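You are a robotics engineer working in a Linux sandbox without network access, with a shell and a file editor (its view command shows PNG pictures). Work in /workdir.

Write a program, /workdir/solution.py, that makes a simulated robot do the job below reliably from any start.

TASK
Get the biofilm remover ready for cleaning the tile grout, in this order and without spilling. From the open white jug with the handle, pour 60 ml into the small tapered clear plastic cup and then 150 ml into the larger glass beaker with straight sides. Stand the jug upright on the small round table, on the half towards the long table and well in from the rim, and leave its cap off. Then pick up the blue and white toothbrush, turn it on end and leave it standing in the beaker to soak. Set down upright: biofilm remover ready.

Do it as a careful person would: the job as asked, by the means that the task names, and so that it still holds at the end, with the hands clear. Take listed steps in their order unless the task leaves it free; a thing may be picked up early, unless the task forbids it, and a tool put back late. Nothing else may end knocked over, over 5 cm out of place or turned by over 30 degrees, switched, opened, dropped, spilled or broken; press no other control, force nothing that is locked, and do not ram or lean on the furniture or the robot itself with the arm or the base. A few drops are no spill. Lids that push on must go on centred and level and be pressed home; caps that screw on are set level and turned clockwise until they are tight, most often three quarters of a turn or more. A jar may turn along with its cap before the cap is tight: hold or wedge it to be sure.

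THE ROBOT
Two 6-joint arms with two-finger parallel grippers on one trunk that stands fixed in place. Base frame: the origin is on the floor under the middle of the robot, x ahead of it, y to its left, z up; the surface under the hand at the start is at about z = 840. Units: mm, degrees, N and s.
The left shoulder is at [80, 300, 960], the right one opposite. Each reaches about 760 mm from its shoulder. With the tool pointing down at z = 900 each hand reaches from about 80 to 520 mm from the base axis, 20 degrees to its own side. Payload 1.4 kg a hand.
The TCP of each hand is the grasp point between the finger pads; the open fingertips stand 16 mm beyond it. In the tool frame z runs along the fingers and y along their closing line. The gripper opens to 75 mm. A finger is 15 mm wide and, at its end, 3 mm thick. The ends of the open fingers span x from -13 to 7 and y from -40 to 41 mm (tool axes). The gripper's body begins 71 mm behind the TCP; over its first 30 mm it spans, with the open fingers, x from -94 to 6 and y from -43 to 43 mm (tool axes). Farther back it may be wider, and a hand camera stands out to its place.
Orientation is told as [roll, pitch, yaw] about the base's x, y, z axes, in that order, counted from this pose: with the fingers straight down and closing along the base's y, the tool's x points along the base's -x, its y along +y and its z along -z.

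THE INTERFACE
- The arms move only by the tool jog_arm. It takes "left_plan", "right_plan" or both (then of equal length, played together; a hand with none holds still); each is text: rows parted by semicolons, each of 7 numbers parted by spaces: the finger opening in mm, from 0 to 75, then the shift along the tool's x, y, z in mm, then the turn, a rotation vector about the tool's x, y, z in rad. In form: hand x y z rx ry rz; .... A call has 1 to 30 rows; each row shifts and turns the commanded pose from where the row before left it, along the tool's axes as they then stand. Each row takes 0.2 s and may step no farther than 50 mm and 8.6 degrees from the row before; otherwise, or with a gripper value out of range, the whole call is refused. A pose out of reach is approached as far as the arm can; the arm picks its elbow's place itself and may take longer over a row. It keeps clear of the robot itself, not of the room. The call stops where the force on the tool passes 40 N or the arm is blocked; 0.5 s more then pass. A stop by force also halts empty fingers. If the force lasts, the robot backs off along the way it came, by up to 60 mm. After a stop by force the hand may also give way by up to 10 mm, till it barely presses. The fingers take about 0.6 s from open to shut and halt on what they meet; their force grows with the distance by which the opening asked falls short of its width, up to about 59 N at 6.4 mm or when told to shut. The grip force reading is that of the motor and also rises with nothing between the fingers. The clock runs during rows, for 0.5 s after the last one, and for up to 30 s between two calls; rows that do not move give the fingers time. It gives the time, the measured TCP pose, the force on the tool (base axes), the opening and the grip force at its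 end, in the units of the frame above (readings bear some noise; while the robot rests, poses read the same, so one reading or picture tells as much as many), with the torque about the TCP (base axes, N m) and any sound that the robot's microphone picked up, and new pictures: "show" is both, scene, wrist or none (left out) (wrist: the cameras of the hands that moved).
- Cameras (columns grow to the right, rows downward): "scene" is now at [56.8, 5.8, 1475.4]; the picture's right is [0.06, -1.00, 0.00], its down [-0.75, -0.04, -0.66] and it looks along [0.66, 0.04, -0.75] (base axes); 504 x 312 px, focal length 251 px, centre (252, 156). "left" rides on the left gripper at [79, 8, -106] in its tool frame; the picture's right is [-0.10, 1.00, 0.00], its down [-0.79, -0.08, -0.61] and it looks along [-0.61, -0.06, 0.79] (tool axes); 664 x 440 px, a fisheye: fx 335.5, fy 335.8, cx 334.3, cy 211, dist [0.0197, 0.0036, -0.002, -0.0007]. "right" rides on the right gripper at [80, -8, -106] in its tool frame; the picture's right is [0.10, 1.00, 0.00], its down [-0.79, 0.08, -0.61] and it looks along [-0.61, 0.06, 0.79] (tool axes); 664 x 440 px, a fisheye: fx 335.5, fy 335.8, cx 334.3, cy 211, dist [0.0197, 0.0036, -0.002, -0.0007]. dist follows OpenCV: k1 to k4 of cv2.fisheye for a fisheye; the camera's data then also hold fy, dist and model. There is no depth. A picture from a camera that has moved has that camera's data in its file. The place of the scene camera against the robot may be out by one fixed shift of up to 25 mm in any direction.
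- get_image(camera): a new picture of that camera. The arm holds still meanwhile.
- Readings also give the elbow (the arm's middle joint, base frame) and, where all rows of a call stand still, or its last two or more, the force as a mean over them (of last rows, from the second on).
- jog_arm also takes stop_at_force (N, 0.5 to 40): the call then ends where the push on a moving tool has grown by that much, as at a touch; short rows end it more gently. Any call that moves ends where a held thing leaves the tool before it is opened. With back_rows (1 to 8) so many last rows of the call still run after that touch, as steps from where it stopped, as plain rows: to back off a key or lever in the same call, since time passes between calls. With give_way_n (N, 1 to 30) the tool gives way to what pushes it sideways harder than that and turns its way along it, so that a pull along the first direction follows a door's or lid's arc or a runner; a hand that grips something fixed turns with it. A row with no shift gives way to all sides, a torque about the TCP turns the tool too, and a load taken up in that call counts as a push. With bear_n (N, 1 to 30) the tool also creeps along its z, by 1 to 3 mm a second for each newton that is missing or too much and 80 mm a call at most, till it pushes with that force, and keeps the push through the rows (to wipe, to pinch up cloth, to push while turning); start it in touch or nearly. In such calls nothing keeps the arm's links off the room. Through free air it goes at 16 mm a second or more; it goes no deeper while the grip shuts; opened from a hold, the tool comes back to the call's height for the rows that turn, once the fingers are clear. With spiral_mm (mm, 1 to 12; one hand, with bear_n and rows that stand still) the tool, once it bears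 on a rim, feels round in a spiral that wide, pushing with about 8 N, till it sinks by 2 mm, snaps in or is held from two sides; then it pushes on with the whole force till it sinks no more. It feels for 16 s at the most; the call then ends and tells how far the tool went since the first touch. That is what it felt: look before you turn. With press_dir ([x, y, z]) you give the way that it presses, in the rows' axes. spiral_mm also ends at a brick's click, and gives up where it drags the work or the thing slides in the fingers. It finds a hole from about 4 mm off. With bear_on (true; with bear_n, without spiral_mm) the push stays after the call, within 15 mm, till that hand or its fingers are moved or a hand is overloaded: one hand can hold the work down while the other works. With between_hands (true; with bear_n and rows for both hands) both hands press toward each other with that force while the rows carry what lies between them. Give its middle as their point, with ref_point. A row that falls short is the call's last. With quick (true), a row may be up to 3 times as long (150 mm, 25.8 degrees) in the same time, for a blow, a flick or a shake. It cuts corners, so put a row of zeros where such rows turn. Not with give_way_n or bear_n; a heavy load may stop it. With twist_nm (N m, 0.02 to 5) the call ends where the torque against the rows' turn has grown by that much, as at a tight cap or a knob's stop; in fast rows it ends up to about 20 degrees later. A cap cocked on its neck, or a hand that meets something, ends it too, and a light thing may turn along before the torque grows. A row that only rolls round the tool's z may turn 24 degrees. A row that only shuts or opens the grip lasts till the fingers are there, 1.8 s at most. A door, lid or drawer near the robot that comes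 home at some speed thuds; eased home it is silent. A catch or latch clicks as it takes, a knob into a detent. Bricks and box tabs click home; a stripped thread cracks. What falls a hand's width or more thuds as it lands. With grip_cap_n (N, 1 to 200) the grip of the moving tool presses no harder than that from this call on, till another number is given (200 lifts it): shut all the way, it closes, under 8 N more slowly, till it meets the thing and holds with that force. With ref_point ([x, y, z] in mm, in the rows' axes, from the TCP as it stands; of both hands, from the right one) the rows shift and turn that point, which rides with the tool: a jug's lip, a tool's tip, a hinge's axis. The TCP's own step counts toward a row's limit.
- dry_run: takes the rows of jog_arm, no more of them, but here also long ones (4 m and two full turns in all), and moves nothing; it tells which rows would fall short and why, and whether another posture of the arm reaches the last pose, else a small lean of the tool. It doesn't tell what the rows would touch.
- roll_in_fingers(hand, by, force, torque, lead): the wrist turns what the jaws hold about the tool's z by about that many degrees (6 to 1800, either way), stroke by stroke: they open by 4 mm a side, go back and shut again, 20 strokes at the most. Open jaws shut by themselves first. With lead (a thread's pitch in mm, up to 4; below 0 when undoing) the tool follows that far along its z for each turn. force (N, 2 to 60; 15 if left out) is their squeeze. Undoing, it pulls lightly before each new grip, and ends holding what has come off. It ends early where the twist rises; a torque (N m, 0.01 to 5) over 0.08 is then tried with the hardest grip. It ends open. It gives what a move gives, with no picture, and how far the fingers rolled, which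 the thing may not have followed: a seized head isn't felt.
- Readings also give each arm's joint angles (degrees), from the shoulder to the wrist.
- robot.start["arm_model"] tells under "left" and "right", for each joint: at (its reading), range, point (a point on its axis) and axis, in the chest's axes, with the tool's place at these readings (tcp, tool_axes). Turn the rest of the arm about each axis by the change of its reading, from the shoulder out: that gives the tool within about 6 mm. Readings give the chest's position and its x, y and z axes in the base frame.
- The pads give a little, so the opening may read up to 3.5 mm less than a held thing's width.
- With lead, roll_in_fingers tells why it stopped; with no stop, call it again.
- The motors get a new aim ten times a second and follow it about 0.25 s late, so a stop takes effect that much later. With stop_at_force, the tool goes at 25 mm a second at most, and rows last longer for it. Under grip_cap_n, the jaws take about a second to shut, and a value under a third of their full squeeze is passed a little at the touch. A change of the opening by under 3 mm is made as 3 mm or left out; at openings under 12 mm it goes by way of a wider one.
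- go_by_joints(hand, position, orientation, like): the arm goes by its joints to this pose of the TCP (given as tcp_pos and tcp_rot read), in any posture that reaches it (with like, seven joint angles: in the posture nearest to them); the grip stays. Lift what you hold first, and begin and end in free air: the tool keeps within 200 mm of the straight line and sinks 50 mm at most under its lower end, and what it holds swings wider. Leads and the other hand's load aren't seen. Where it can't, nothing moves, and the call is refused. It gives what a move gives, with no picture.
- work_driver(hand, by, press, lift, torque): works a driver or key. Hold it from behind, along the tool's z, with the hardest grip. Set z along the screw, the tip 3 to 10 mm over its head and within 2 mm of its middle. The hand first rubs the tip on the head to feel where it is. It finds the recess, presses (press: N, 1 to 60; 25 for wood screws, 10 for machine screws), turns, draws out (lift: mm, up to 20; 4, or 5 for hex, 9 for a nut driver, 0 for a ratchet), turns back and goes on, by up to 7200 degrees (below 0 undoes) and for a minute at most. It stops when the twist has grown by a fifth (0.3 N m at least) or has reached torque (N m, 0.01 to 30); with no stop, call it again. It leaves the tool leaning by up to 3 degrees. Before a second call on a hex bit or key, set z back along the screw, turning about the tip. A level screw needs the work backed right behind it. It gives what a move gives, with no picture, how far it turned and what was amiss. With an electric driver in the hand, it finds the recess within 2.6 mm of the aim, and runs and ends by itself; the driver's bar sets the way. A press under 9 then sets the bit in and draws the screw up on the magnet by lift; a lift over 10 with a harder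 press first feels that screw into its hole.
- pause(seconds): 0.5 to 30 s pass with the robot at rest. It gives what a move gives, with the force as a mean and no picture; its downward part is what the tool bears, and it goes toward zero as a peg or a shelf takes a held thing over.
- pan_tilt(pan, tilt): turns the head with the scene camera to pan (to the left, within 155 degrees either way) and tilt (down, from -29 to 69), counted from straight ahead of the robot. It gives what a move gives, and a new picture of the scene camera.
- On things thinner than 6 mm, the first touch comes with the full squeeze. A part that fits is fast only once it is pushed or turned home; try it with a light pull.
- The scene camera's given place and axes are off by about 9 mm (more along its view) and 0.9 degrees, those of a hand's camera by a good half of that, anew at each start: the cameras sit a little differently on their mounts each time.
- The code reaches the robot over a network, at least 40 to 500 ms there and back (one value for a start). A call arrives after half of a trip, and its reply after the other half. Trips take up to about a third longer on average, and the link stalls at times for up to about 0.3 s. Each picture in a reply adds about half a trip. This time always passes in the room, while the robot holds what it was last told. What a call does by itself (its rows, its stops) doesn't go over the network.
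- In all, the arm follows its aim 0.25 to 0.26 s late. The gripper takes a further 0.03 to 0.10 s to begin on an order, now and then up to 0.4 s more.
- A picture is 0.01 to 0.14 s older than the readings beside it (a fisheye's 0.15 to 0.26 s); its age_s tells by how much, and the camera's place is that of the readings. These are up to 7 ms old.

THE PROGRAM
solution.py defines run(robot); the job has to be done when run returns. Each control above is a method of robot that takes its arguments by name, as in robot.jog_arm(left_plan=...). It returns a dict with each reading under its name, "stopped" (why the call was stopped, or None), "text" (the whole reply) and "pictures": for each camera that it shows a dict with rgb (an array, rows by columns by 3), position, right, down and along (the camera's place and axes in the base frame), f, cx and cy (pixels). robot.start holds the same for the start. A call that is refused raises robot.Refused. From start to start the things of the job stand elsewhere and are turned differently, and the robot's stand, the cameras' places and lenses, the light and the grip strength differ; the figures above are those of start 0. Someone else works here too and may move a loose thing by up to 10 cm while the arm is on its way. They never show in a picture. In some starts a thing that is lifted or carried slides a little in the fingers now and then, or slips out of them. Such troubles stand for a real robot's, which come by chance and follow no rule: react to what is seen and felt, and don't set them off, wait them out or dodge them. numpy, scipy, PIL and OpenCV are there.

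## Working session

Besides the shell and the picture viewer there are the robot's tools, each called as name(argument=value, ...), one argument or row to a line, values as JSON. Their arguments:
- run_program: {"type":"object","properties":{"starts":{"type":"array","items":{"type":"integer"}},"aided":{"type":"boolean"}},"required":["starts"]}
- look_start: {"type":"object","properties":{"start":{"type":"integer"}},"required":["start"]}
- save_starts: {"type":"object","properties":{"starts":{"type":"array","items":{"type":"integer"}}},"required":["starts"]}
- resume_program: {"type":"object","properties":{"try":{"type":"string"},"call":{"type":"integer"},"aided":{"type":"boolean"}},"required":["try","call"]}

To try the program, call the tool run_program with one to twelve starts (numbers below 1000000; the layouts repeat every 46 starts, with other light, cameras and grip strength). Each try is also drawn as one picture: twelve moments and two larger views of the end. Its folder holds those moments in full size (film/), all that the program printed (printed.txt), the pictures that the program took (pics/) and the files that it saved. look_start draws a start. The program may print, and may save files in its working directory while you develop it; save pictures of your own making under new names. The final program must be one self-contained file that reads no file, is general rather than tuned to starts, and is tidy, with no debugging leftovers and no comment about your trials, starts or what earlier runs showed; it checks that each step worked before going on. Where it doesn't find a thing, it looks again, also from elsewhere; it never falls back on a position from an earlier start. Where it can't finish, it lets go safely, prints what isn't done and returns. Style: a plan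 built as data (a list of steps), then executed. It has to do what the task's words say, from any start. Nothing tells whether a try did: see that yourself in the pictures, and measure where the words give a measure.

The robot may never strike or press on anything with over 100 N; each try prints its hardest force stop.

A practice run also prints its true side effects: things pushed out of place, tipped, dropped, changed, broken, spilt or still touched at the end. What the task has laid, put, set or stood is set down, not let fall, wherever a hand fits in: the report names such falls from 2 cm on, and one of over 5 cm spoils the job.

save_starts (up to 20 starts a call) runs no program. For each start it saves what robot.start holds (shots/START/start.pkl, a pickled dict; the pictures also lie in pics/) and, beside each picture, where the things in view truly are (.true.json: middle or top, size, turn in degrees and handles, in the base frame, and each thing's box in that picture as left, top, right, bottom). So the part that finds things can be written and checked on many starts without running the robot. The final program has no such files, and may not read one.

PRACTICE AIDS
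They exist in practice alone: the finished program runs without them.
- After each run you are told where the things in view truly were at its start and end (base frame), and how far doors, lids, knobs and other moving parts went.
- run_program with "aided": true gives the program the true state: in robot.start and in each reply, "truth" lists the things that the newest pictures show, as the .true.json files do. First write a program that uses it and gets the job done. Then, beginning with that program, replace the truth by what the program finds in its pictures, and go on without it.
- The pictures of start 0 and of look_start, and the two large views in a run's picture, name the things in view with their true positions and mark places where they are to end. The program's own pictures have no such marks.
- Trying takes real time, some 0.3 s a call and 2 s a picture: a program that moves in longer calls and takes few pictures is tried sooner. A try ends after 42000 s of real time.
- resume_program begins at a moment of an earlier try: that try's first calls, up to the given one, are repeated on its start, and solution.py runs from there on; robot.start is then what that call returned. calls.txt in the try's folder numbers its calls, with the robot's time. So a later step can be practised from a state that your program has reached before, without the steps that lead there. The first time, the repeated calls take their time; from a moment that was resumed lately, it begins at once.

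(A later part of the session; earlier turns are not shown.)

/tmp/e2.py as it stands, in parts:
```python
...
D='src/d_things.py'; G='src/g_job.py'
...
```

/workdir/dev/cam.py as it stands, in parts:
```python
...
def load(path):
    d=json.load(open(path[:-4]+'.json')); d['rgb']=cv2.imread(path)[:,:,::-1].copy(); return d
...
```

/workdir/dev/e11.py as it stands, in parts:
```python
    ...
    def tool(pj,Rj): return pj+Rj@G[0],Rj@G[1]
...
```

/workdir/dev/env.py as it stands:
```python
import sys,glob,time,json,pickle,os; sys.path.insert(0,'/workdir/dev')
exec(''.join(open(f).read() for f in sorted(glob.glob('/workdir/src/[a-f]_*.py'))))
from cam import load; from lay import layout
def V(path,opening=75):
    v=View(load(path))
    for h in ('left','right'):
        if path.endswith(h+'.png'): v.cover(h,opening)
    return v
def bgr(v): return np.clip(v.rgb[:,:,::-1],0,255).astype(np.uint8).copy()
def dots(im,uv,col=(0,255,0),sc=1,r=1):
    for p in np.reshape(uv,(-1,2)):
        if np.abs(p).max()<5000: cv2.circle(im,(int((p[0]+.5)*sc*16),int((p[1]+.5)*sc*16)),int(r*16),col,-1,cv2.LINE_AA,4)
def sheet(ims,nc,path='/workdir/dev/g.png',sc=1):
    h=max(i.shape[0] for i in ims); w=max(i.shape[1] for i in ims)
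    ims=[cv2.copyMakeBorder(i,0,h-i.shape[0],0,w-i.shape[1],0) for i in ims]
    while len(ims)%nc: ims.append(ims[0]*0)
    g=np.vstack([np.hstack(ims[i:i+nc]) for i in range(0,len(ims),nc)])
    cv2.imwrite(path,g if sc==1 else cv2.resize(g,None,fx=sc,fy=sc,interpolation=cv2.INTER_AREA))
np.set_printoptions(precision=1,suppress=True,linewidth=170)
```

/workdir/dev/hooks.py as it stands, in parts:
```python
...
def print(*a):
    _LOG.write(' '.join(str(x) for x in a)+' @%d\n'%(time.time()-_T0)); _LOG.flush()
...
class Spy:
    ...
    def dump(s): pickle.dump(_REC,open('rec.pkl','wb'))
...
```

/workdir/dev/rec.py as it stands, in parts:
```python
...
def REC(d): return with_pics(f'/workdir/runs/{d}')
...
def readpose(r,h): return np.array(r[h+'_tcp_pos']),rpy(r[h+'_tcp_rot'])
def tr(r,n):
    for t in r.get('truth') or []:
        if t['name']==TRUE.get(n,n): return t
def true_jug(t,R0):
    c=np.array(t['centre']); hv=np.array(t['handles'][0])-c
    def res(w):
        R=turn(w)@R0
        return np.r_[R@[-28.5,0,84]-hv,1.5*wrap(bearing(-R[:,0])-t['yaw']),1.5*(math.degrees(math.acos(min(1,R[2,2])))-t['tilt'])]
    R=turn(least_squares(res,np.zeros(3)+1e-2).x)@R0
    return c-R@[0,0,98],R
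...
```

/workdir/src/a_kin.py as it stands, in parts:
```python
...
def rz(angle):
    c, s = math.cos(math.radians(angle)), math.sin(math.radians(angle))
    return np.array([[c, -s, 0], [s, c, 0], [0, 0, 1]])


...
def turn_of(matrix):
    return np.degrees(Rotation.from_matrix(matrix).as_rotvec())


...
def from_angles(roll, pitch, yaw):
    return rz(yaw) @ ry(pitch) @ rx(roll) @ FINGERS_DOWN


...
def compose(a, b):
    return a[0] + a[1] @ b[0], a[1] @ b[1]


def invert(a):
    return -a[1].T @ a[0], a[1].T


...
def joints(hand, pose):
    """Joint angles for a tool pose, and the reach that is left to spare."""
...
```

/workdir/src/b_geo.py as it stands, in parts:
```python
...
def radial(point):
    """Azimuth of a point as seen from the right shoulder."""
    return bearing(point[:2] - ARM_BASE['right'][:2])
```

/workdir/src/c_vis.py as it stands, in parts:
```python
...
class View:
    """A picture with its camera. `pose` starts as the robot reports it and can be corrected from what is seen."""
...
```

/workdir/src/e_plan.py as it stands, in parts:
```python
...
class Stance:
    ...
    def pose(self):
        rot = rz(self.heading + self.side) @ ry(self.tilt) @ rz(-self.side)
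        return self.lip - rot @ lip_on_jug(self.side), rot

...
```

```bash
cd /workdir; cat dev/t_err.py | head -30; cat > dev/t_jugerr.py <<'E'
exec(open('/workdir/dev/rec.py').read())
import sys,pickle
d=sys.argv[1]; R=pickle.load(open(f'/workdir/runs/{d}/rec.pkl','rb')); last=None
for r in R:
    if 'right_tcp_pos' in r: last=r
    if int(sys.argv[2])<=r['n']<=int(sys.argv[3]) and r.get('grip') is not None and tr(r,'jug') and tr(r,'jug').get('handles'):
        read=readpose(last,'right'); pose=(read[0]+r['fix']['right'][0],read[1]@r['fix']['right'][1])
        b=compose(pose,invert(r['grip'])); t=true_jug(tr(r,'jug'),b[1]); tool=compose(t,r['grip'])
        print(r['n'],r['stack'][-2],'q',joints('right',read)[0].round(),'true-read',(tool[0]-read[0]).round(),turn_of(tool[1]@read[1].T).round(1),'true-believed',(tool[0]-pose[0]).round(),turn_of(tool[1]@pose[1].T).round(1),'dq',(joints('right',tool)[0]-joints('right',read)[0]).round(1))
E
python3 dev/t_jugerr.py 030_start85 1 170 | cut -c1-220
```

```text
exec(open('/workdir/dev/rec.py').read())
import pickle,sys
for d in sys.argv[1:]:
    R=pickle.load(open(f'/workdir/runs/{d}/rec.pkl','rb')); print(d)
    for i,r in enumerate(R[:-3]):
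        if r['call']=='go_by_joints' and r.get('grip') and tr(r,'jug') and R[i+1]['call']=='get_image':
            g=next((x['grip'] for x in R[i+2:i+5] if 'time_s' in x and x['grip']),None)
            if g is None: continue
            rd=readpose(r,'right'); j=true_jug(tr(r,'jug'),rd[1]@g[1].T); t=compose(j,g); az=radial(rd[0])
            print(r['n'],'q',np.array(r['right_joint angles'])[[0,1,3,4,5,6]].round(0),'true-read',(rz(-az)@(t[0]-rd[0])).round(0),(rz(-az)@turn_of(t[1]@rd[1].T)).round(1),'fix',(rz(-az)@r['fix']['right'][0]).round(0))
33 see_load q [ -1.  36. 103. -41. -61.  -5.] true-read [-18. -12.  -0.] [ 1.9 -3.7  1.3] true-believed [-5. -3. -3.] [-0.3  0.   0.3] dq [ -2.1  -0.5   6.5 -13.3  -3.6   4. ]
34 move q [ -1.  33.  97. -29. -61.  -7.] true-read [-17. -11.   4.] [ 0.7 -2.6  1.6] true-believed [-4. -2.  1.] [-1.6  1.   0.6] dq [-1.8 -2.5  5.5 -6.  -3.6  0.5]
35 see_load q [ -1.  33.  97. -29. -61.  -7.] true-read [-16. -11.   6.] [ 0.5 -3.1  1.6] true-believed [-2. -2.  3.] [-1.8  0.5  0.6] dq [-1.8 -2.5  4.9 -5.5 -3.5 -0. ]
36 steer q [ -1.  33.  97. -29. -61.  -7.] true-read [-17. -11.   3.] [ 1.5 -2.6  1.5] true-believed [-4. -3.  0.] [-0.7  1.1  0.4] dq [-1.9 -2.   6.  -8.7 -3.7  2.5]
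37 watch q [ -1.  32.  97. -29. -61.  -7.] true-read [-17. -11.   3.] [ 1.5 -2.6  1.5] true-believed [-4. -3.  0.] [-0.7  1.1  0.4] dq [-1.9 -2.   6.  -8.7 -3.7  2.5]
38 look q [ -1.  32.  97. -29. -61.  -7.] true-read [-17. -11.   3.] [ 1.5 -2.6  1.5] true-believed [-4. -3.  0.] [-0.7  1.1  0.4] dq [-1.9 -2.   6.  -8.7 -3.7  2.5]
39 move q [ -1.  32.  97. -30. -61.  -6.] true-read [-18. -11.   2.] [ 1.9 -2.3  1.5] true-believed [-4. -2. -0.] [-0.4  1.4  0.4] dq [-2.  -1.9  6.2 -9.8 -3.7  3.5]
40 see_load q [ -1.  32.  97. -30. -61.  -6.] true-read [-18. -11.   2.] [ 1.9 -2.3  1.5] true-believed [-4. -2. -0.] [-0.4  1.4  0.4] dq [-2.  -1.9  6.2 -9.8 -3.7  3.5]
41 move q [  9.  22. 108. -33. -27. -16.] true-read [-20.  -5.   6.] [ 1.7 -2.1  1.8] true-believed [-7.  4.  3.] [ 1.3  1.8 -0.3] dq [-1.1 -3.5  6.4 -5.9 -3.   1.3]
42 see_load q [  9.  22. 108. -33. -27. -16.] true-read [-20.  -5.   6.] [ 1.7 -2.1  1.8] true-believed [-7.  4.  3.] [ 1.3  1.8 -0.3] dq [-1.1 -3.5  6.4 -5.9 -3.   1.3]
43 move q [ 23.  29.  97. -22.  14. -24.] true-read [-21.  -1.   5.] [ 1.2 -2.1  1.8] true-believed [-7.  7.  3.] [ 2.3  1.  -1.2] dq [ 0.3 -4.7  8.  -5.8 -1.5 -0.1]
44 see_load q [ 23.  29.  97. -22.  14. -24.] true-read [-21.  -1.   5.] [ 1.3 -2.   1.8] true-believed [-7.  7.  3.] [ 2.4  1.2 -1.2] dq [ 0.3 -4.7  7.8 -5.4 -1.6  0.1]
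45 move q [ 33.  68.  27.  17.  49. -26.] true-read [-16.   4.  35.] [ 5.  -5.3  1.4] true-believed [-3. 13. 32.] [ 7.  -3.6 -2.2] dq [  0.9 -12.8  20.  -13.2  -0.8   1.5]
46 aim_lip q [ 33.  68.  27.  17.  49. -26.] true-read [-15.   4.  34.] [ 4.9 -5.9  1.5] true-believed [-2. 13. 32.] [ 6.9 -4.2 -2.1] dq [  0.9 -13.   21.1 -15.1  -0.8   0.8]
47 aim_lip q [ 33.  68.  27.  17.  49. -26.] true-read [-15.   5.  32.] [ 4.6 -6.1  1.4] true-believed [-2. 13. 29.] [ 6.6 -4.4 -2.2] dq [  1.  -13.   21.8 -16.1  -0.6   0.4]
48 move q [ 33.  67.  28.  15.  50. -29.] true-read [-27.  -2.  -0.] [ 1.8 -2.8  2.1] true-believed [-13.   6.  -3.] [ 3.8 -1.3 -1.6] dq [  1.  -15.   30.7 -19.6  -1.   -0.6]
49 see_load q [ 33.  67.  28.  15.  50. -29.] true-read [-27.  -2.  -0.] [ 1.8 -2.8  2.1] true-believed [-13.   6.  -3.] [ 3.8 -1.3 -1.6] dq [  1.  -15.   30.7 -19.6  -1.   -0.6]
50 move q [ 31.  42.  73. -12.  40. -19.] true-read [-45. -12. -42.] [-0.9  2.2  2.1] true-believed [-31.  -3. -44.] [ 1.1  4.7 -1. ] dq [  1.1  -7.4  20.5 -10.7  -1.1   0.2]
51 see_load q [ 31.  42.  73. -12.  40. -19.] true-read [-45. -12. -43.] [-0.9  2.2  2.1] true-believed [-31.  -3. -45.] [ 1.1  4.7 -1. ] dq [  1.1  -7.3  20.6 -10.8  -1.1   0.2]
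52 move q [ 30.  31.  94. -23.  32.  -8.] true-read [-30.  -2. -18.] [ 0.3 -0.5  1.5] true-believed [-16.   7. -21.] [ 2.3  2.8 -0.7] dq [ 1.3 -4.  11.3 -8.  -0.2 -0. ]
53 see_load q [ 30.  31.  94. -23.  32.  -8.] true-read [-29.  -2. -17.] [ 0.5 -0.   1.5] true-believed [-16.   7. -19.] [ 2.4  3.3 -0.8] dq [ 1.2 -4.2 10.7 -6.6 -0.3  0.4]
54 move q [ 28.  22. 110. -37.  23.   4.] true-read [-22.   2.   5.] [ 0.9 -1.9  1.8] true-believed [-8. 11.  3.] [2.7 2.1 0.8] dq [ 1.1 -3.9  6.3 -4.6 -0.7 -0.2]
55 see_load q [ 28.  22. 110. -37.  23.   4.] true-read [-22.   2.   5.] [ 0.9 -1.9  1.8] true-believed [-8. 11.  3.] [2.7 2.1 0.8] dq [ 1.1 -3.9  6.3 -4.6 -0.7 -0.2]
56 steer q [ 28.  22. 110. -37.  23.   4.] true-read [-22.   3.   4.] [ 1.3 -2.3  2.1] true-believed [-8. 12.  2.] [3.  1.7 1.1] dq [ 1.1 -3.7  6.8 -5.6 -1.  -0. ]
57 move q [ 28.  23. 111. -38.  23.   3.] true-read [-22.   2.   5.] [ 0.6 -2.1  2.1] true-believed [-8. 11.  2.] [2.3 1.9 1. ] dq [ 1.  -3.8  6.5 -5.  -1.1 -0.6]
58 see_load q [ 28.  23. 111. -38.  23.   3.] true-read [-22.   2.   5.] [ 0.6 -2.1  2.1] true-believed [-8. 11.  2.] [2.3 1.9 1. ] dq [ 1.  -3.8  6.5 -5.  -1.1 -0.6]
59 move q [ 20.  30. 103. -38.   1.   2.] true-read [-22.  -3.   4.] [ 1.4 -2.9  1. ] true-believed [-8.  6.  2.] [2.2 1.4 0. ] dq [ 0.2 -3.5  8.  -7.7 -0.9  0.3]
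60 see_load q [ 20.  30. 103. -38.   1.   2.] true-read [-22.  -2.   4.] [ 1.8 -3.1  1.1] true-believed [-8.  6.  1.] [2.6 1.2 0.1] dq [ 0.2 -3.4  8.1 -8.2 -1.   0.6]
61 move q [ 20.  31. 103. -39.   1.   2.] true-read [-22.  -4.   4.] [ 0.6 -2.7  1.4] true-believed [-9.  5.  1.] [1.4 1.5 0.3] dq [ 0.1 -3.8  8.1 -7.1 -1.3 -0.5]
62 move q [ 20.  33. 103. -42.   1.   2.] true-read [-22.  -3.   5.] [ 1.1 -3.1  1.3] true-believed [-8.  6.  2.] [1.9 1.2 0.3] dq [ 0.1 -3.3  8.  -8.  -1.2 -0.1]
63 move q [ 20.  35. 105. -47.   1.   1.] true-read [-22.  -3.   5.] [ 1.1 -2.8  1.4] true-believed [-9.  5.  2.] [1.9 1.5 0.3] dq [ 0.1 -3.1  7.7 -7.6 -1.3 -0. ]
64 move q [ 20.  35. 105. -46.   1.   1.] true-read [-23.  -2.   6.] [ 1.  -2.9  1.1] true-believed [-9.  7.  4.] [1.8 1.4 0. ] dq [ 0.4 -3.3  7.7 -7.4 -0.7 -0.1]
65 move q [ 20.  35. 105. -46.   1.   1.] true-read [-22.  -3.   8.] [ 1.2 -3.2  1.9] true-believed [-8.  5.  5.] [1.9 1.  0.8] dq [-0.2 -3.3  7.7 -7.9 -2.1 -0.1]
66 set_down q [ 20.  35. 105. -46.   1.   1.] true-read [-22.  -3.   8.] [ 1.  -3.4  1.8] true-believed [-8.  6.  6.] [1.7 0.9 0.7] dq [-0.  -3.3  7.6 -7.8 -1.8 -0.3]
67 grip q [ 20.  35. 105. -46.   1.   1.] true-read [-22.  -0.   6.] [-0.3 -3.4  2. ] true-believed [-8.  8.  4.] [0.4 0.9 0.8] dq [ 0.4 -3.1  7.3 -7.2 -1.5 -1.6]
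89 see_load q [ 20.  37.  93. -23.  -1.  -1.] true-read [-21.  -1.   2.] [ 1.5 -3.2 -2.5] true-believed [-12.   2.  -8.] [-0.5  0.5 -3.1] dq [ 1.6 -3.9  9.4 -9.1  4.   1.3]
90 move q [ 20.  35.  91. -19.  -1.  -1.] true-read [-20.  -2.  -3.] [ 1.5 -3.1 -1.9] true-believed [-10.   0. -14.] [-0.5  0.6 -2.5] dq [ 1.2 -3.5  9.9 -9.8  2.9  1.2]
91 see_load q [ 20.  35.  91. -19.  -1.  -1.] true-read [-20.  -2.  -1.] [ 1.5 -3.1 -1.9] true-believed [-10.   0. -12.] [-0.5  0.6 -2.5] dq [ 1.2 -3.7  9.7 -9.4  2.9  1.2]
92 steer q [ 20.  35.  91. -19.  -2.  -1.] true-read [-19.  -1.  -3.] [ 1.2 -2.3 -1.4] true-believed [-10.   1. -14.] [-0.8  1.3 -2. ] dq [ 1.  -3.5  9.  -8.1  2.3  1. ]
93 move q [ 20.  34.  90. -17.  -1.  -1.] true-read [-19.  -2.  -3.] [ 1.4 -2.  -1.1] true-believed [ -9.   0. -13.] [-0.6  1.6 -1.7] dq [ 0.8 -3.7  8.9 -7.6  1.7  1.1]
94 see_load q [ 20.  34.  90. -17.  -1.  -1.] true-read [-19.  -2.  -2.] [ 1.4 -2.  -1.1] true-believed [ -9.   0. -12.] [-0.6  1.6 -1.7] dq [ 0.8 -3.8  8.8 -7.4  1.7  1.1]
95 move q [ 18.  34.  90. -16.  -1.  -0.] true-read [-19.  -2.  -1.] [ 1.6 -2.4 -1.2] true-believed [-10.   1. -12.] [-0.3  1.4 -1.7] dq [ 0.8 -3.9  9.1 -7.9  1.8  1.3]
96 see_load q [ 18.  34.  90. -16.  -1.  -0.] true-read [-19.  -2.  -1.] [ 1.6 -2.4 -1.2] true-believed [-10.   1. -12.] [-0.3  1.4 -1.7] dq [ 0.8 -3.9  9.1 -7.9  1.8  1.3]
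97 move q [ 18.  34.  90. -17.  -1.  -0.] true-read [-19.  -3.   4.] [ 1.5 -2.2 -1. ] true-believed [-9. -0. -6.] [-0.4  1.5 -1.6] dq [ 0.6 -4.3  8.2 -6.5  1.4  1.1]
98 move q [ 18.  35.  93. -21.  -1.  -0.] true-read [-19.  -2.   5.] [ 1.5 -2.1 -1.4] true-believed [-10.   0.  -6.] [-0.4  1.6 -1.9] dq [ 0.8 -4.2  8.  -6.3  2.   1.3]
99 move q [ 18.  37.  94. -25.  -1.  -1.] true-read [-19.  -4.   6.] [ 1.2 -1.8 -1.2] true-believed [-9. -1. -5.] [-0.6  2.  -1.7] dq [ 0.6 -4.1  7.4 -5.4  1.6  1. ]
100 move q [ 18.  37.  94. -25.  -1.  -0.] true-read [-18.  -3.   7.] [ 1.2 -2.4 -1.2] true-believed [-9. -1. -3.] [-0.7  1.3 -1.7] dq [ 0.6 -4.1  7.8 -6.3  1.6  0.8]
101 move q [ 18.  37.  94. -24.  -1.  -0.] true-read [-18.  -3.   8.] [ 1.4 -2.8 -1.2] true-believed [-8. -1. -2.] [-0.5  1.  -1.7] dq [ 0.6 -4.1  7.9 -6.8  1.6  0.9]
102 set_down q [ 18.  37.  94. -24.  -1.  -0.] true-read [-18.  -3.   8.] [ 1.4 -2.8 -1.2] true-believed [-8. -1. -2.] [-0.5  1.  -1.7] dq [ 0.6 -4.2  7.9 -6.8  1.6  0.9]
103 grip q [ 18.  37.  94. -24.  -1.  -0.] true-read [-18.  -3.   8.] [ 1.4 -2.8 -1.2] true-believed [-8. -1. -2.] [-0.5  1.  -1.7] dq [ 0.6 -4.1  7.8 -6.8  1.6  0.9]
129 see_load q [ 20.  37. 100. -42.   4.   0.] true-read [-24.  -3.  -5.] [ 1.6 -4.4  1.5] true-believed [-10.   3. -12.] [-0.6  0.9  0.2] dq [  0.2  -1.6   9.9 -13.   -1.3  -0.1]
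130 move q [ 19.  35.  97. -36.   3.  -0.] true-read [-23.  -1. -12.] [ 1.1 -2.6  1.9] true-believed [ -8.   5. -18.] [-1.2  2.6  0.6] dq [  0.2  -1.9   9.5 -10.5  -1.7  -0. ]
131 see_load q [ 19.  35.  97. -36.   3.  -0.] true-read [-23.  -1. -10.] [ 1.  -2.6  1.9] true-believed [ -8.   5. -16.] [-1.2  2.7  0.6] dq [ 0.2 -2.2  9.4 -9.9 -1.7 -0. ]
132 steer q [ 19.  35.  97. -35.   3.  -0.] true-read [-22.  -1.  -9.] [ 1.  -2.5  1.9] true-believed [ -8.   5. -16.] [-1.2  2.8  0.6] dq [ 0.1 -2.2  9.1 -9.6 -1.8 -0. ]
133 watch q [ 19.  35.  97. -35.   3.  -0.] true-read [-22.  -1. -10.] [ 1.  -2.4  1.9] true-believed [ -8.   5. -17.] [-1.3  2.9  0.6] dq [ 0.2 -2.2  9.1 -9.5 -1.8 -0. ]
134 look q [ 19.  35.  97. -35.   3.  -0.] true-read [-22.  -1. -10.] [ 1.  -2.4  1.9] true-believed [ -8.   5. -17.] [-1.3  2.9  0.6] dq [ 0.2 -2.2  9.1 -9.5 -1.8 -0. ]
135 move q [ 19.  34.  96. -32.   3.  -0.] true-read [-22.  -1.  -9.] [ 1.2 -2.2  1.9] true-believed [ -8.   5. -16.] [-1.1  3.   0.6] dq [ 0.1 -2.6  9.3 -9.1 -1.8  0.2]
136 see_load q [ 19.  34.  96. -32.   3.  -0.] true-read [-22.  -1.  -9.] [ 1.2 -2.2  1.9] true-believed [ -8.   5. -16.] [-1.1  3.   0.6] dq [ 0.1 -2.6  9.3 -9.1 -1.8  0.2]
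137 move q [ 25.  41.  73. -10.  23. -17.] true-read [-22.  -6.  -5.] [ 1.7 -2.1  1.8] true-believed [ -7.   0. -12.] [ 0.4  2.7 -1.3] dq [-0.1 -5.8 12.8 -9.6 -2.1  0.3]
138 see_load q [ 25.  41.  73. -10.  23. -17.] true-read [-21.  -5.  -9.] [ 1.4 -1.7  1.7] true-believed [ -7.   0. -16.] [-0.   3.1 -1.4] dq [-0.1 -5.4 12.8 -9.5 -1.9  0.1]
139 move q [ 30.  74.  18.  29.  42. -27.] true-read [-11.  -0.  33.] [ 4.7 -5.3  1.4] true-believed [ 3.  5. 27.] [ 3.3 -1.8 -3.1] dq [  0.1 -17.1  29.  -18.4  -1.8   0.8]
140 aim_lip q [ 30.  74.  18.  29.  42. -27.] true-read [-9.  1. 29.] [ 4.8 -5.8  1.5] true-believed [ 5.  6. 23.] [ 3.4 -2.3 -3. ] dq [  0.1 -16.8  29.8 -20.1  -1.8   0.5]
141 aim_lip q [ 30.  74.  18.  29.  42. -27.] true-read [-10.   1.  25.] [ 5.  -5.2  1.4] true-believed [ 4.  6. 18.] [ 3.5 -1.7 -3.1] dq [  0.1 -16.5  29.8 -19.5  -1.9   1.1]
142 move q [ 31.  62.  43.   8.  41. -28.] true-read [-36. -15.  -9.] [ 1.8 -2.4  2.4] true-believed [-37. -11. -53.] [-1.   3.5 -1.1] dq [  0.2 -14.3  30.6 -19.7  -2.2  -0.6]
143 aim_lip q [ 31.  62.  43.   8.  41. -28.] true-read [-36. -15.  -9.] [ 1.8 -2.4  2.4] true-believed [-37. -11. -53.] [-1.   3.5 -1.1] dq [  0.2 -14.3  30.6 -19.7  -2.2  -0.6]
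144 aim_lip q [ 31.  62.  43.   8.  41. -28.] true-read [-35. -15.  -9.] [ 1.7 -1.8  2.3] true-believed [-36. -10. -53.] [-1.2  4.  -1.2] dq [  0.1 -13.9  29.4 -18.3  -2.2  -0.4]
145 move q [ 30.  63.  37.  16.  40. -24.] true-read [-23.   0.   2.] [ 1.9 -2.   1.7] true-believed [-24.   4. -43.] [-1.   4.  -1.4] dq [  0.9 -11.   21.7 -13.3  -1.    0.2]
146 see_load q [ 30.  63.  37.  16.  40. -24.] true-read [-23.   0.   2.] [ 1.9 -2.   1.7] true-believed [-24.   4. -43.] [-1.   4.  -1.4] dq [  0.9 -11.   21.7 -13.3  -1.    0.2]
147 move q [ 26.  46.  68. -11.  33. -13.] true-read [-29.  -6. -25.] [0.2 0.6 1.5] true-believed [-30.  -1. -69.] [-2.3  7.4  0. ] dq [ 0.5 -5.7 15.1 -8.8 -1.1  0.2]
148 see_load q [ 26.  46.  68. -11.  33. -13.] true-read [-28.  -6. -25.] [0.3 1.2 1.5] true-believed [-30.  -2. -69.] [-2.2  8.  -0. ] dq [ 0.4 -5.6 14.4 -7.5 -1.2  0.6]
149 move q [ 24.  42.  86. -29.  24.   3.] true-read [-20.  -0.   2.] [ 1.7 -2.3  1.2] true-believed [-21.   4. -42.] [-1.   4.5  1.8] dq [ 0.5 -3.9  8.8 -7.5 -0.8  0.6]
150 see_load q [ 24.  42.  86. -29.  24.   3.] true-read [-20.  -0.   2.] [ 1.7 -2.3  1.2] true-believed [-21.   4. -42.] [-1.   4.5  1.8] dq [ 0.5 -3.9  8.8 -7.5 -0.8  0.6]
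151 steer q [ 23.  42.  86. -29.  24.   3.] true-read [-20.  -0.   2.] [ 1.7 -2.5  0.8] true-believed [-21.   4. -42.] [-1.   4.3  1.4] dq [ 0.6 -3.8  8.8 -7.7 -0.2  0.6]
152 move q [ 24.  42.  86. -29.  24.   1.] true-read [-21.   1.   3.] [ 1.4 -2.7  1.5] true-believed [-22.   5. -42.] [-1.4  4.1  1.7] dq [ 0.7 -3.9  9.2 -8.2 -0.8  0.1]
153 see_load q [ 24.  42.  86. -29.  24.   1.] true-read [-21.   1.   3.] [ 1.4 -2.7  1.5] true-believed [-22.   5. -42.] [-1.4  4.1  1.7] dq [ 0.7 -3.9  9.2 -8.2 -0.8  0.1]
154 move q [ 18.  33. 102. -37.   0.  -2.] true-read [-20.  -2.   4.] [ 1.3 -2.7  1.3] true-believed [-21.   2. -40.] [-3.5  2.9  1.6] dq [-0.  -3.3  7.6 -7.4 -1.3  0.3]
155 see_load q [ 18.  33. 102. -37.   0.  -2.] true-read [-21.  -3.   4.] [ 1.5 -2.2  1.2] true-believed [-22.   2. -40.] [-3.3  3.4  1.5] dq [-0.  -3.5  7.5 -6.5 -1.3  0.6]
156 move q [ 18.  33. 103. -38.   0.  -2.] true-read [-20.  -3.   4.] [ 1.3 -1.9  1.2] true-believed [-21.   1. -41.] [-3.5  3.7  1.5] dq [-0.1 -3.5  7.2 -5.9 -1.3  0.5]
157 move q [ 18.  34. 104. -41.   0.  -2.] true-read [-21.  -4.   5.] [ 1.2 -2.4  1. ] true-believed [-22.   0. -39.] [-3.6  3.2  1.2] dq [-0.1 -3.4  7.4 -6.6 -1.1  0.3]
158 move q [ 18.  36. 105. -48.   0.  -2.] true-read [-21.  -2.   7.] [0.2 1.5 1.2] true-believed [-22.   2. -38.] [-4.6  7.1  1.3] dq [ 0.  -4.9  5.   1.2 -1.2  0.6]
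159 move q [ 18.  36. 105. -48.   0.  -2.] true-read [-21.  -2.   6.] [0.4 1.2 1.4] true-believed [-22.   2. -38.] [-4.4  6.8  1.6] dq [-0.1 -4.8  5.2  0.7 -1.5  0.7]
160 move q [ 18.  36. 104. -47.   0.  -2.] true-read [-20.  -5.   8.] [0.8 1.3 1.3] true-believed [-21.  -1. -37.] [-4.   6.9  1.5] dq [-0.4 -4.9  5.2  0.8 -1.7  1. ]
161 set_down q [ 18.  36. 104. -47.   1.  -1.] true-read [-20.  -4.   6.] [0.6 1.1 0.6] true-believed [-21.   0. -38.] [-4.1  6.7  0.9] dq [ 0.  -4.6  5.2  0.3 -0.7  0.9]
162 grip q [ 18.  36. 105. -48.   1.  -1.] true-read [-20.  -6.   6.] [1.7 0.9 0.7] true-believed [-21.  -2. -38.] [-3.   6.6  1. ] dq [-0.4 -4.6  5.6 -0.7 -1.2  1.8]
```

```bash
cd /workdir; grep -A1 -E "^ (43|45|48|50|52) t" runs/030_start85/log.txt | cut -c1-200; cat > /tmp/a.py <<'E'
exec(open('/workdir/dev/rec.py').read())
R=REC('030_start85'); import pickle
st=pickle.load(open('/workdir/runs/030_start85/start.pkl','rb'))
mount=compose(invert(readpose(st,'right')),View(st['pictures']['right']).pose)
for r in R:
    if 43<=r['n']<=55:
        if 'right_tcp_pos' in r: print(r['n'],r['time_s'],r['right_tcp_pos'],r['right_joint angles'],'cmd',joints('right',(np.array(r['args']['position']),from_angles(*r['args']['orientation'])))[0].round(1), tr(r,'jug')['centre'])
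        elif r['pic'].endswith('right.png'):
            p=compose(View(load(r['pic'])).pose,invert(mount)); print(r['n'],'pic',p[0].round(1),joints('right',p)[0].round(1),tr(r,'jug')['centre'])
E
python3 /tmp/a.py
```

```text
 43 t=88.8 go_by_joints right _move2/move/jump [630.2, -117.2, 1005.6] w 60.1 F [-11.5, -5.1, -9.3]  @284
      load err [-6.5 -3.2 -4.1] [-0.7  1.1 -0.2] dq [ 0.1 -0.5  0.7  1.   0.3 -0.1] borne 1.0 @284
--
 45 t=91.0 go_by_joints right _move2/move/jump [683.4, -56.7, 996.5] w 60.1 F [-4.7, -3.2, -7.2]  @294
      load err [-6.4 -3.6 -2.6] [-1.4  1.6 -0.4] dq [ 0.1  0.8 -1.4  2.6  0.6 -0.1] borne 1.0 @294
--
 48 t=93.1 go_by_joints right _move2/move/jump [684.7, -57.5, 1004.5] w 60.1 F [-4.3, -3.1, -9.5]  @305
      load err [0.6 0.5 3.2] [ 0.3 -0.2  0. ] dq [-0.   0.1 -0.8  0.5 -0.   0.1] borne 1.0 @305
--
 50 t=95.0 go_by_joints right _move2/move/jump [651.6, -76.9, 1021.7] w 60.1 F [9.0, 6.1, -7.7]  @313
      load err [ 4.5 -0.1  9.3] [ 1.3 -2.   0.1] dq [-0.3 -1.3  1.5 -2.6 -0.4 -0.1] borne 1.0 @313
--
 52 t=96.5 go_by_joints right _move2/move/jump [616.6, -83.5, 1004.6] w 60.1 F [4.2, 4.4, -9.5]  @318
      load err [ -5.7  -0.8 -16.7] [-0.7  1.9  0.2] dq [ 0.1  1.   0.6  0.6 -0.2  0.4] borne 1.0 @318
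43 88.8 [630.2, -117.2, 1005.6] [23.2, 28.6, 0.0, 96.7, -21.7, 103.8, -24.2] cmd [ 23.3  25.9  93.  -32.6  14.9 -27. ] [633.0, -126.0, 982.0]
44 pic [ 630.3 -115.4 1004.8] [ 23.4  28.7  96.8 -22.   13.6 -24.2] [633.0, -126.0, 982.0]
45 91.0 [683.4, -56.7, 996.5] [33.2, 67.6, 0.0, 27.9, 17.0, 138.7, -26.3] cmd [ 33.2  64.   25.7   9.5  51.5 -30.2] [684.0, -74.0, 1004.0]
46 pic [683.9 -57.2 983.9] [ 33.1  68.8  27.4  17.5  48.6 -26.6] [685.0, -74.0, 1004.0]
48 93.1 [684.7, -57.5, 1004.5] [33.3, 67.1, 0.0, 28.7, 14.5, 139.5, -29.3] cmd [ 33.4  62.4  27.8   7.6  52.4 -33.5] [674.0, -85.0, 976.0]
49 pic [ 684.6  -57.7 1003.5] [ 33.3  66.6  29.8  13.8  49.3 -29.3] [674.0, -85.0, 976.0]
50 95.0 [651.6, -76.9, 1021.7] [31.4, 42.0, 0.0, 73.4, -12.4, 130.2, -19.3] cmd [ 31.3  38.5  70.8 -19.3  41.8 -21.6] [626.0, -105.0, 949.0]
51 pic [ 648.8  -78.3 1029.6] [ 31.4  40.5  75.2 -14.1  40.  -19.3] [626.0, -105.0, 948.0]
52 96.5 [616.6, -83.5, 1004.6] [30.2, 31.4, 0.0, 94.2, -23.4, 121.7, -8.0] cmd [ 29.9  26.6  91.2 -33.7  32.6  -9.4] [608.0, -92.0, 952.0]
53 pic [612.1 -85.9 991.4] [ 30.2  31.5  95.9 -23.8  31.7  -8. ] [608.0, -92.0, 953.0]
54 98.0 [586.7, -88.0, 1022.2] [28.2, 21.9, 0.0, 110.1, -37.0, 113.0, 4.4] cmd [ 27.9  17.7 107.9 -48.8  23.2   4.5] [590.0, -80.0, 995.0]
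55 pic [ 587.2  -87.8 1020.3] [ 28.2  22.2 110.1 -37.3  22.9   4.4] [590.0, -80.0, 995.0]
```

```bash
cd /workdir; cat > dev/t_lead.py <<'E'
exec(open('/workdir/dev/rec.py').read())
import pickle,glob
rows=[]
for f in sorted(glob.glob('/workdir/runs/02[678]*/rec.pkl')+glob.glob('/workdir/runs/030*/rec.pkl')):
    R=pickle.load(open(f,'rb')); prev=None; seg=0; dprev=np.zeros(6)
    for i,r in enumerate(R[:-3]):
        if 'right_joint angles' not in r: continue
        q=np.array(r['right_joint angles'])[[0,1,3,4,5,6]]
        if r['stack'][-2:]==['grip','play']: seg+=1
        if r['call']=='go_by_joints' and r.get('grip') and tr(r,'jug') and tr(r,'jug').get('handles') and prev is not None and r['right_width']>50 and r['right_force'][2]<-4 and not {'set_down'}&set(r['stack']):
            g=next((x['grip'] for x in R[i+2:i+5] if 'time_s' in x and x['grip']),r['grip'])
            rd=readpose(r,'right'); j=true_jug(tr(r,'jug'),rd[1]@g[1].T); t=compose(j,g); az=radial(rd[0])
            rows.append(dict(run=f.split('/')[-2],seg=seg,n=r['n'],q=q,dq=q-prev,dprev=dprev,e=np.r_[rz(-az)@(t[0]-rd[0]),rz(-az)@turn_of(t[1]@rd[1].T)],F=r['right_force'],dt=r['time_s']-tprev))
            dprev=q-prev
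        prev=q; tprev=r['time_s']
pickle.dump(rows,open('/tmp/lead.pkl','wb'))
import collections
G=collections.defaultdict(list)
for r in rows: G[r['run'],r['seg']].append(r)
for k,L in G.items():
    if len(L)<15: continue
    E=np.array([r['e'] for r in L]); E-=np.median(E,0); D=np.array([r['dq'] for r in L]); Q=np.array([r['q'] for r in L])
    X=np.c_[D[:,2],Q[:,2],np.ones(len(L))]; c=np.linalg.lstsq(X,E[:,[2,4]],rcond=None)[0]
    print(k,len(L),'sd z %.1f pitch %.1f'%(E[:,2].std(),E[:,4].std()),'max %.0f'%np.abs(E[:,2]).max(),'z/dq3 %.2f z/q3 %.2f'%(c[0,0],c[1,0]),'resid %.1f'%(E[:,2]-X@c[:,0]).std())
E
python3 dev/t_lead.py
```

```text
('026_start1', 5) 15 sd z 4.1 pitch 0.7 max 9 z/dq3 -0.13 z/q3 0.33 resid 3.6
('026_start12', 3) 33 sd z 3.3 pitch 0.9 max 11 z/dq3 -0.07 z/q3 0.04 resid 3.2
('026_start19', 1) 40 sd z 2.6 pitch 1.3 max 5 z/dq3 -0.04 z/q3 -0.07 resid 2.1
('026_start26', 5) 36 sd z 1.9 pitch 0.8 max 5 z/dq3 -0.04 z/q3 -0.03 resid 1.6
('026_start26', 7) 20 sd z 1.4 pitch 1.4 max 4 z/dq3 0.11 z/q3 -0.09 resid 1.4
('027_start1', 5) 45 sd z 6.4 pitch 0.6 max 15 z/dq3 0.14 z/q3 -0.70 resid 5.4
('027_start16', 3) 45 sd z 3.8 pitch 0.8 max 11 z/dq3 -0.43 z/q3 0.14 resid 3.0
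('027_start34', 3) 15 sd z 8.0 pitch 0.7 max 17 z/dq3 0.02 z/q3 -0.17 resid 5.2
('027_start34', 5) 22 sd z 3.6 pitch 0.7 max 7 z/dq3 -0.20 z/q3 0.12 resid 2.7
('027_start44', 5) 42 sd z 1.4 pitch 0.6 max 3 z/dq3 -0.06 z/q3 -0.02 resid 1.1
('027_start6', 1) 32 sd z 2.7 pitch 1.0 max 9 z/dq3 -0.11 z/q3 0.06 resid 1.8
('028_start17', 5) 26 sd z 1.8 pitch 0.5 max 5 z/dq3 0.01 z/q3 -0.03 resid 1.7
('028_start21', 1) 30 sd z 2.3 pitch 1.2 max 8 z/dq3 0.03 z/q3 -0.10 resid 2.0
('028_start22', 3) 27 sd z 1.8 pitch 0.9 max 4 z/dq3 -0.02 z/q3 -0.04 resid 1.5
('028_start25', 5) 29 sd z 5.7 pitch 0.7 max 13 z/dq3 -0.29 z/q3 -0.22 resid 3.6
('028_start27', 9) 27 sd z 7.8 pitch 0.9 max 19 z/dq3 0.46 z/q3 -0.14 resid 6.1
('028_start29', 1) 31 sd z 2.1 pitch 0.8 max 4 z/dq3 -0.03 z/q3 -0.13 resid 1.5
('028_start4', 1) 33 sd z 1.3 pitch 0.6 max 3 z/dq3 -0.01 z/q3 -0.05 resid 1.2
('028_start41', 1) 31 sd z 3.9 pitch 1.0 max 9 z/dq3 -0.05 z/q3 0.03 resid 3.9
('028_start43', 1) 31 sd z 2.5 pitch 0.6 max 5 z/dq3 0.14 z/q3 -0.29 resid 1.6
('028_start44', 5) 27 sd z 1.3 pitch 0.5 max 3 z/dq3 -0.04 z/q3 -0.02 resid 1.2
('028_start7', 3) 29 sd z 5.0 pitch 0.7 max 12 z/dq3 0.05 z/q3 -0.27 resid 4.3
('030_start50', 1) 32 sd z 2.0 pitch 0.8 max 4 z/dq3 0.03 z/q3 -0.06 resid 1.9
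('030_start64', 1) 32 sd z 2.8 pitch 0.9 max 6 z/dq3 -0.02 z/q3 0.12 resid 1.7
('030_start69', 1) 27 sd z 5.0 pitch 0.9 max 14 z/dq3 0.35 z/q3 -0.10 resid 4.5
('030_start70', 3) 26 sd z 1.6 pitch 0.6 max 3 z/dq3 -0.01 z/q3 0.04 resid 1.5
('030_start76', 3) 29 sd z 3.3 pitch 0.9 max 9 z/dq3 -0.05 z/q3 0.03 resid 3.1
('030_start81', 1) 30 sd z 4.2 pitch 1.1 max 14 z/dq3 0.09 z/q3 -0.31 resid 3.1
('030_start82', 3) 29 sd z 2.3 pitch 0.7 max 8 z/dq3 -0.07 z/q3 -0.01 resid 2.2
('030_start84', 1) 28 sd z 4.4 pitch 0.6 max 10 z/dq3 0.19 z/q3 -0.44 resid 2.8
('030_start86', 1) 31 sd z 2.5 pitch 1.1 max 6 z/dq3 0.01 z/q3 -0.12 resid 1.8
('030_start88', 9) 31 sd z 4.8 pitch 0.7 max 11 z/dq3 -0.06 z/q3 -0.01 resid 4.7
('030_start91', 1) 31 sd z 1.2 pitch 2.0 max 3 z/dq3 -0.08 z/q3 -0.04 resid 1.0
```

```bash
cd /workdir; cat > /tmp/a.py <<'E'
exec(open('/workdir/dev/rec.py').read())
import pickle,json
for d in sorted(glob.glob('/workdir/runs/030*')+glob.glob('/workdir/runs/028*')):
    d=d.split('/')[-1]; R=REC(d)
    st=pickle.load(open(f'/workdir/runs/{d}/start.pkl','rb'))
    mount=compose(invert(readpose(st,'right')),View(st['pictures']['right']).pose); out=[]
    for a,b in zip(R,R[1:]):
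        if a['call']=='go_by_joints' and 'right_tcp_pos' in a and b.get('pic','').endswith('right.png') and tr(a,'jug') and tr(b,'jug'):
            j=json.load(open(b['pic'][:-4]+'.json')); v=(np.array(j['position']),np.c_[j['right'],j['down'],j['along']])
            p=compose(v,invert(mount)); out.append((p[0][2]-a['right_tcp_pos'][2],tr(b,'jug')['centre'][2]-tr(a,'jug')['centre'][2]))
    out=np.array(out); print(d,len(out),'read dz sd %.1f max %.1f | true dz sd %.1f max %.1f'%(out[:,0].std(),abs(out[:,0]).max(),out[:,1].std(),abs(out[:,1]).max()))
E
python3 /tmp/a.py; python3 - <<'E'
import pickle
R=pickle.load(open('/workdir/runs/030_start85/rec.pkl','rb'))
for r in R:
    if r['n'] in(45,46,50): print({k:v for k,v in r.items() if k not in('truth','places','fix','table','grip','args')}); print([t for t in r['truth'] if 'remover' in t['name']])
E
```

```text
028_start17 26 read dz sd 1.2 max 4.0 | true dz sd 1.0 max 4.0
028_start21 30 read dz sd 1.2 max 6.5 | true dz sd 1.2 max 6.0
028_start22 27 read dz sd 0.5 max 1.9 | true dz sd 0.7 max 3.0
028_start25 30 read dz sd 1.1 max 4.4 | true dz sd 1.0 max 5.0
028_start27 38 read dz sd 5.1 max 27.9 | true dz sd 3.7 max 16.0
028_start29 31 read dz sd 0.9 max 2.9 | true dz sd 0.6 max 2.0
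028_start36 4 read dz sd 0.7 max 1.4 | true dz sd 0.4 max 1.0
028_start4 33 read dz sd 0.8 max 2.2 | true dz sd 0.8 max 2.0
028_start41 31 read dz sd 1.5 max 6.0 | true dz sd 1.4 max 7.0
028_start43 31 read dz sd 1.0 max 3.5 | true dz sd 1.0 max 4.0
028_start44 28 read dz sd 1.1 max 4.0 | true dz sd 1.0 max 4.0
028_start7 33 read dz sd 1.0 max 2.4 | true dz sd 0.9 max 3.0
030_start50 33 read dz sd 0.9 max 4.0 | true dz sd 0.9 max 3.0
030_start64 33 read dz sd 0.7 max 2.0 | true dz sd 0.6 max 2.0
030_start69 27 read dz sd 0.9 max 2.2 | true dz sd 0.6 max 2.0
030_start70 27 read dz sd 1.0 max 3.1 | true dz sd 1.0 max 4.0
030_start76 29 read dz sd 2.2 max 8.3 | true dz sd 1.9 max 5.0
030_start81 30 read dz sd 0.9 max 3.3 | true dz sd 0.8 max 3.0
030_start82 29 read dz sd 0.9 max 3.4 | true dz sd 1.0 max 4.0
030_start84 29 read dz sd 1.1 max 3.6 | true dz sd 1.1 max 3.0
030_start85 24 read dz sd 6.1 max 15.8 | true dz sd 1.4 max 4.0
030_start86 31 read dz sd 0.9 max 2.3 | true dz sd 0.9 max 3.0
030_start88 33 read dz sd 1.1 max 5.7 | true dz sd 1.0 max 4.0
030_start91 31 read dz sd 1.1 max 4.2 | true dz sd 1.1 max 4.0
{'stopped': None, 'time_s': 91.0, 'left_tcp_pos': [621.9, 145.3, 1024.9], 'left_tcp_rot': [6.5, -50.7, -59.4], 'left_force': [-6.0, 0.3, -1.2], 'left_moment': [0.01, 0.04, 0.06], 'left_width': 75.0, 'left_finger_force': 0.1, 'left_joint angles': [9.0, 46.0, 0.0, 40.6, 50.8, 58.6, -34.8], 'left_elbow': [266.8, 267.0, 1144.0], 'right_tcp_pos': [683.4, -56.7, 996.5], 'right_tcp_rot': [-69.3, -44.5, 57.4], 'right_force': [-4.7, -3.2, -7.2], 'right_moment': [0.29, 0.1, -0.08], 'right_width': 60.1, 'right_finger_force': 52.0, 'right_joint angles': [33.2, 67.6, 0.0, 27.9, 17.0, 138.7, -26.3], 'right_elbow': [280.9, -155.1, 1061.0], 'chest position': [0.0, -0.0, 959.8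], 'chest axes': [[1.0, 0.0, -0.0002], [0.0, 1.0, 0.0], [0.0002, 0.0, 1.0]], 'head pan, tilt': [-12.0, 42.1], 'n': 45, 'call': 'go_by_joints', 'stack': ['_br2', 'bring', '_move2', 'move', 'jump'], 'real': 294.0506613254547, 'brush_grip': None, 'tag': ('cup', 'watch')}
[{'name': 'biofilm remover jug', 'centre': [684.0, -74.0, 1004.0], 'size': [127.0, 64.0, 196.0], 'yaw': 166.0, 'tilt': 38, 'foot_top_z': [898.0, 1110.0], 'handles': [[680.0, -21.0, 1075.0]]}]
{'stopped': None, 'taken': '', 'n': 46, 'call': 'get_image', 'stack': ['_att2', 'attempt', 'pour', 'aim_lip', 'picture'], 'real': 297.5163629055023, 'brush_grip': None, 'tag': ('cup', 'watch')}
[{'name': 'biofilm remover jug', 'centre': [685.0, -74.0, 1004.0], 'size': [127.0, 64.0, 196.0], 'yaw': 166.0, 'tilt': 38, 'foot_top_z': [899.0, 1110.0], 'handles': [[680.0, -21.0, 1075.0]]}]
{'stopped': None, 'time_s': 95.0, 'left_tcp_pos': [622.0, 145.0, 1025.0], 'left_tcp_rot': [6.5, -50.8, -59.4], 'left_force': [-5.4, 0.2, -2.6], 'left_moment': [0.03, 0.06, 0.03], 'left_width': 75.0, 'left_finger_force': 0.1, 'left_joint angles': [9.0, 46.0, 0.0, 40.6, 50.8, 58.6, -34.8], 'left_elbow': [267.0, 267.1, 1142.8], 'right_tcp_pos': [651.6, -76.9, 1021.7], 'right_tcp_rot': [-69.4, -60.7, 62.4], 'right_force': [9.0, 6.1, -7.7], 'right_moment': [0.23, 0.04, -0.02], 'right_width': 60.1, 'right_finger_force': 51.8, 'right_joint angles': [31.4, 42.0, 0.0, 73.4, -12.4, 130.2, -19.3], 'right_elbow': [227.9, -196.9, 1156.0], 'chest position': [-0.1, -0.1, 959.8], 'chest axes': [[1.0, 0.0, -0.0002], [0.0, 1.0, 0.0001], [0.0002, -0.0001, 1.0]], 'head pan, tilt': [-12.0, 42.1], 'n': 50, 'call': 'go_by_joints', 'stack': ['_br2', 'bring', '_move2', 'move', 'jump'], 'real': 313.14711475372314, 'brush_grip': None, 'tag': ('cup', 'watch')}
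[{'name': 'biofilm remover jug', 'centre': [626.0, -105.0, 949.0], 'size': [127.0, 64.0, 196.0], 'yaw': 173.0, 'tilt': 30, 'foot_top_z': [838.0, 1059.0], 'handles': [[617.0, -63.0, 1027.0]]}]
```

```bash
cd /workdir; python3 - <<'E'
import pickle,numpy as np,collections
np.set_printoptions(precision=0,suppress=True,linewidth=200)
rows=pickle.load(open('/tmp/lead.pkl','rb'))
G=collections.defaultdict(list)
for r in rows: G[r['run']].append(r)
A=[]
for k,L in G.items():
    E=np.array([r['e'] for r in L]); m=np.median(E,0)
    for r in L:
        e=r['e']-m; A.append((abs(r['dq'][1:4]).max(),np.hypot(e[0],e[2]),k=='030_start85',abs(r['dq'][2])))
        if np.hypot(e[0],e[2])>15 or abs(r['dq'][2])>45: print(k,r['n'],'q',r['q'],'dq',r['dq'],'e',e,'dt %.1f'%r['dt'])
A=np.array(A); A=A[A[:,2]==0]
for a,b in((0,3),(3,8),(8,15),(15,22),(22,30),(30,45),(45,100)):
    s=A[(A[:,3]>=a)&(A[:,3]<b),1]; print(a,b,len(s),'rms %.1f p95 %.1f'%(np.sqrt((s**2).mean()),np.percentile(s,95)))
E
```

```text
026_start1 187 q [ 19.  53.  60. -36.  89.  -1.] dq [ 0. -4. -4. -2.  1. -1.] e [  2.  -2. -20.  -0.  -1.  -1.] dt 1.5
027_start34 65 q [ 38.  83.  14.   2. 148. -68.] dq [-0.  3. -2. -2.  0. -8.] e [-2.  4. 17. -0. -2. -3.] dt 1.0
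027_start6 33 q [ 28.  63.  34.  14. 127. -34.] dq [ 11.  30. -54.  34.  35. -10.] e [ 1. -2.  6.  0. -2.  0.] dt 2.4
028_start22 102 q [ 26.  58.  24.  59. 160.  46.] dq [ -2.  33. -58.  51.  18.  27.] e [ 9.  7.  4. -1. -2.  2.] dt 1.9
028_start27 59 q [ 33.  64.  24.  26. 123. -27.] dq [  5.  33. -58.  37.   6. -15.] e [-23.  -6. -28.  -2.   4.  -0.] dt 2.2
028_start27 62 q [ 33.  67.  22.  30. 123. -28.] dq [ 0.  4. -2.  4. -0. -1.] e [-23.  -6.   7.  -1.  -2.  -0.] dt 2.7
028_start27 64 q [ 30.  35.  73.  -3. 110. -12.] dq [ -3. -32.  51. -33. -13.  15.] e [14.  0. 44.  0. -5.  0.] dt 2.1
028_start27 66 q [ 27.  18. 106. -28. 100.   4.] dq [ -3. -17.  32. -25. -11.  17.] e [ 4.  0. 24. -0. -4. -1.] dt 1.9
028_start27 131 q [ 39.  70.  32. -15. 147. -46.] dq [  2.   8. -11.  -5.   1. -17.] e [ -9.  -0. -17.  -1.   2.   2.] dt 1.7
030_start85 45 q [ 33.  68.  28.  17. 139. -26.] dq [ 10.  39. -69.  39.  35.  -2.] e [ 7.  6. 35.  1. -5.  0.] dt 2.2
030_start85 50 q [ 31.  42.  73. -12. 130. -19.] dq [ -2. -25.  45. -27.  -9.  10.] e [-25.  -0. -42.  -1.   5.   0.] dt 1.9
030_start85 52 q [ 30.  31.  94. -23. 122.  -8.] dq [ -1. -11.  21. -11.  -8.  11.] e [ -8.   4. -19.  -0.   3.  -0.] dt 1.5
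030_start85 139 q [ 30.  74.  18.  29. 132. -27.] dq [  5.  32. -55.  39.  18. -10.] e [10. -1. 32.  2. -4.  0.] dt 1.9
030_start85 142 q [ 31.  62.  43.   8. 131. -28.] dq [  1. -12.  24. -21.  -1.  -1.] e [-16.  -3.  -6.   1.   1.   0.] dt 2.6
030_start85 147 q [ 26.  46.  68. -11. 123. -13.] dq [ -4. -17.  30. -26.  -7.  12.] e [ -9.  -2. -27.  -0.   3.  -0.] dt 1.8
030_start88 37 q [ 26.  46.  77. -24. 144.   8.] dq [-1. -0. -4.  8. -1.  2.] e [ -3.   7. -16.  -0.  -0.   1.] dt 1.6
0 3 527 rms 4.4 p95 9.4
3 8 297 rms 4.8 p95 11.1
8 15 147 rms 4.4 p95 9.3
15 22 45 rms 4.2 p95 8.1
22 30 18 rms 4.6 p95 8.8
30 45 11 rms 9.4 p95 18.2
45 100 4 rms 29.9 p95 44.6
```

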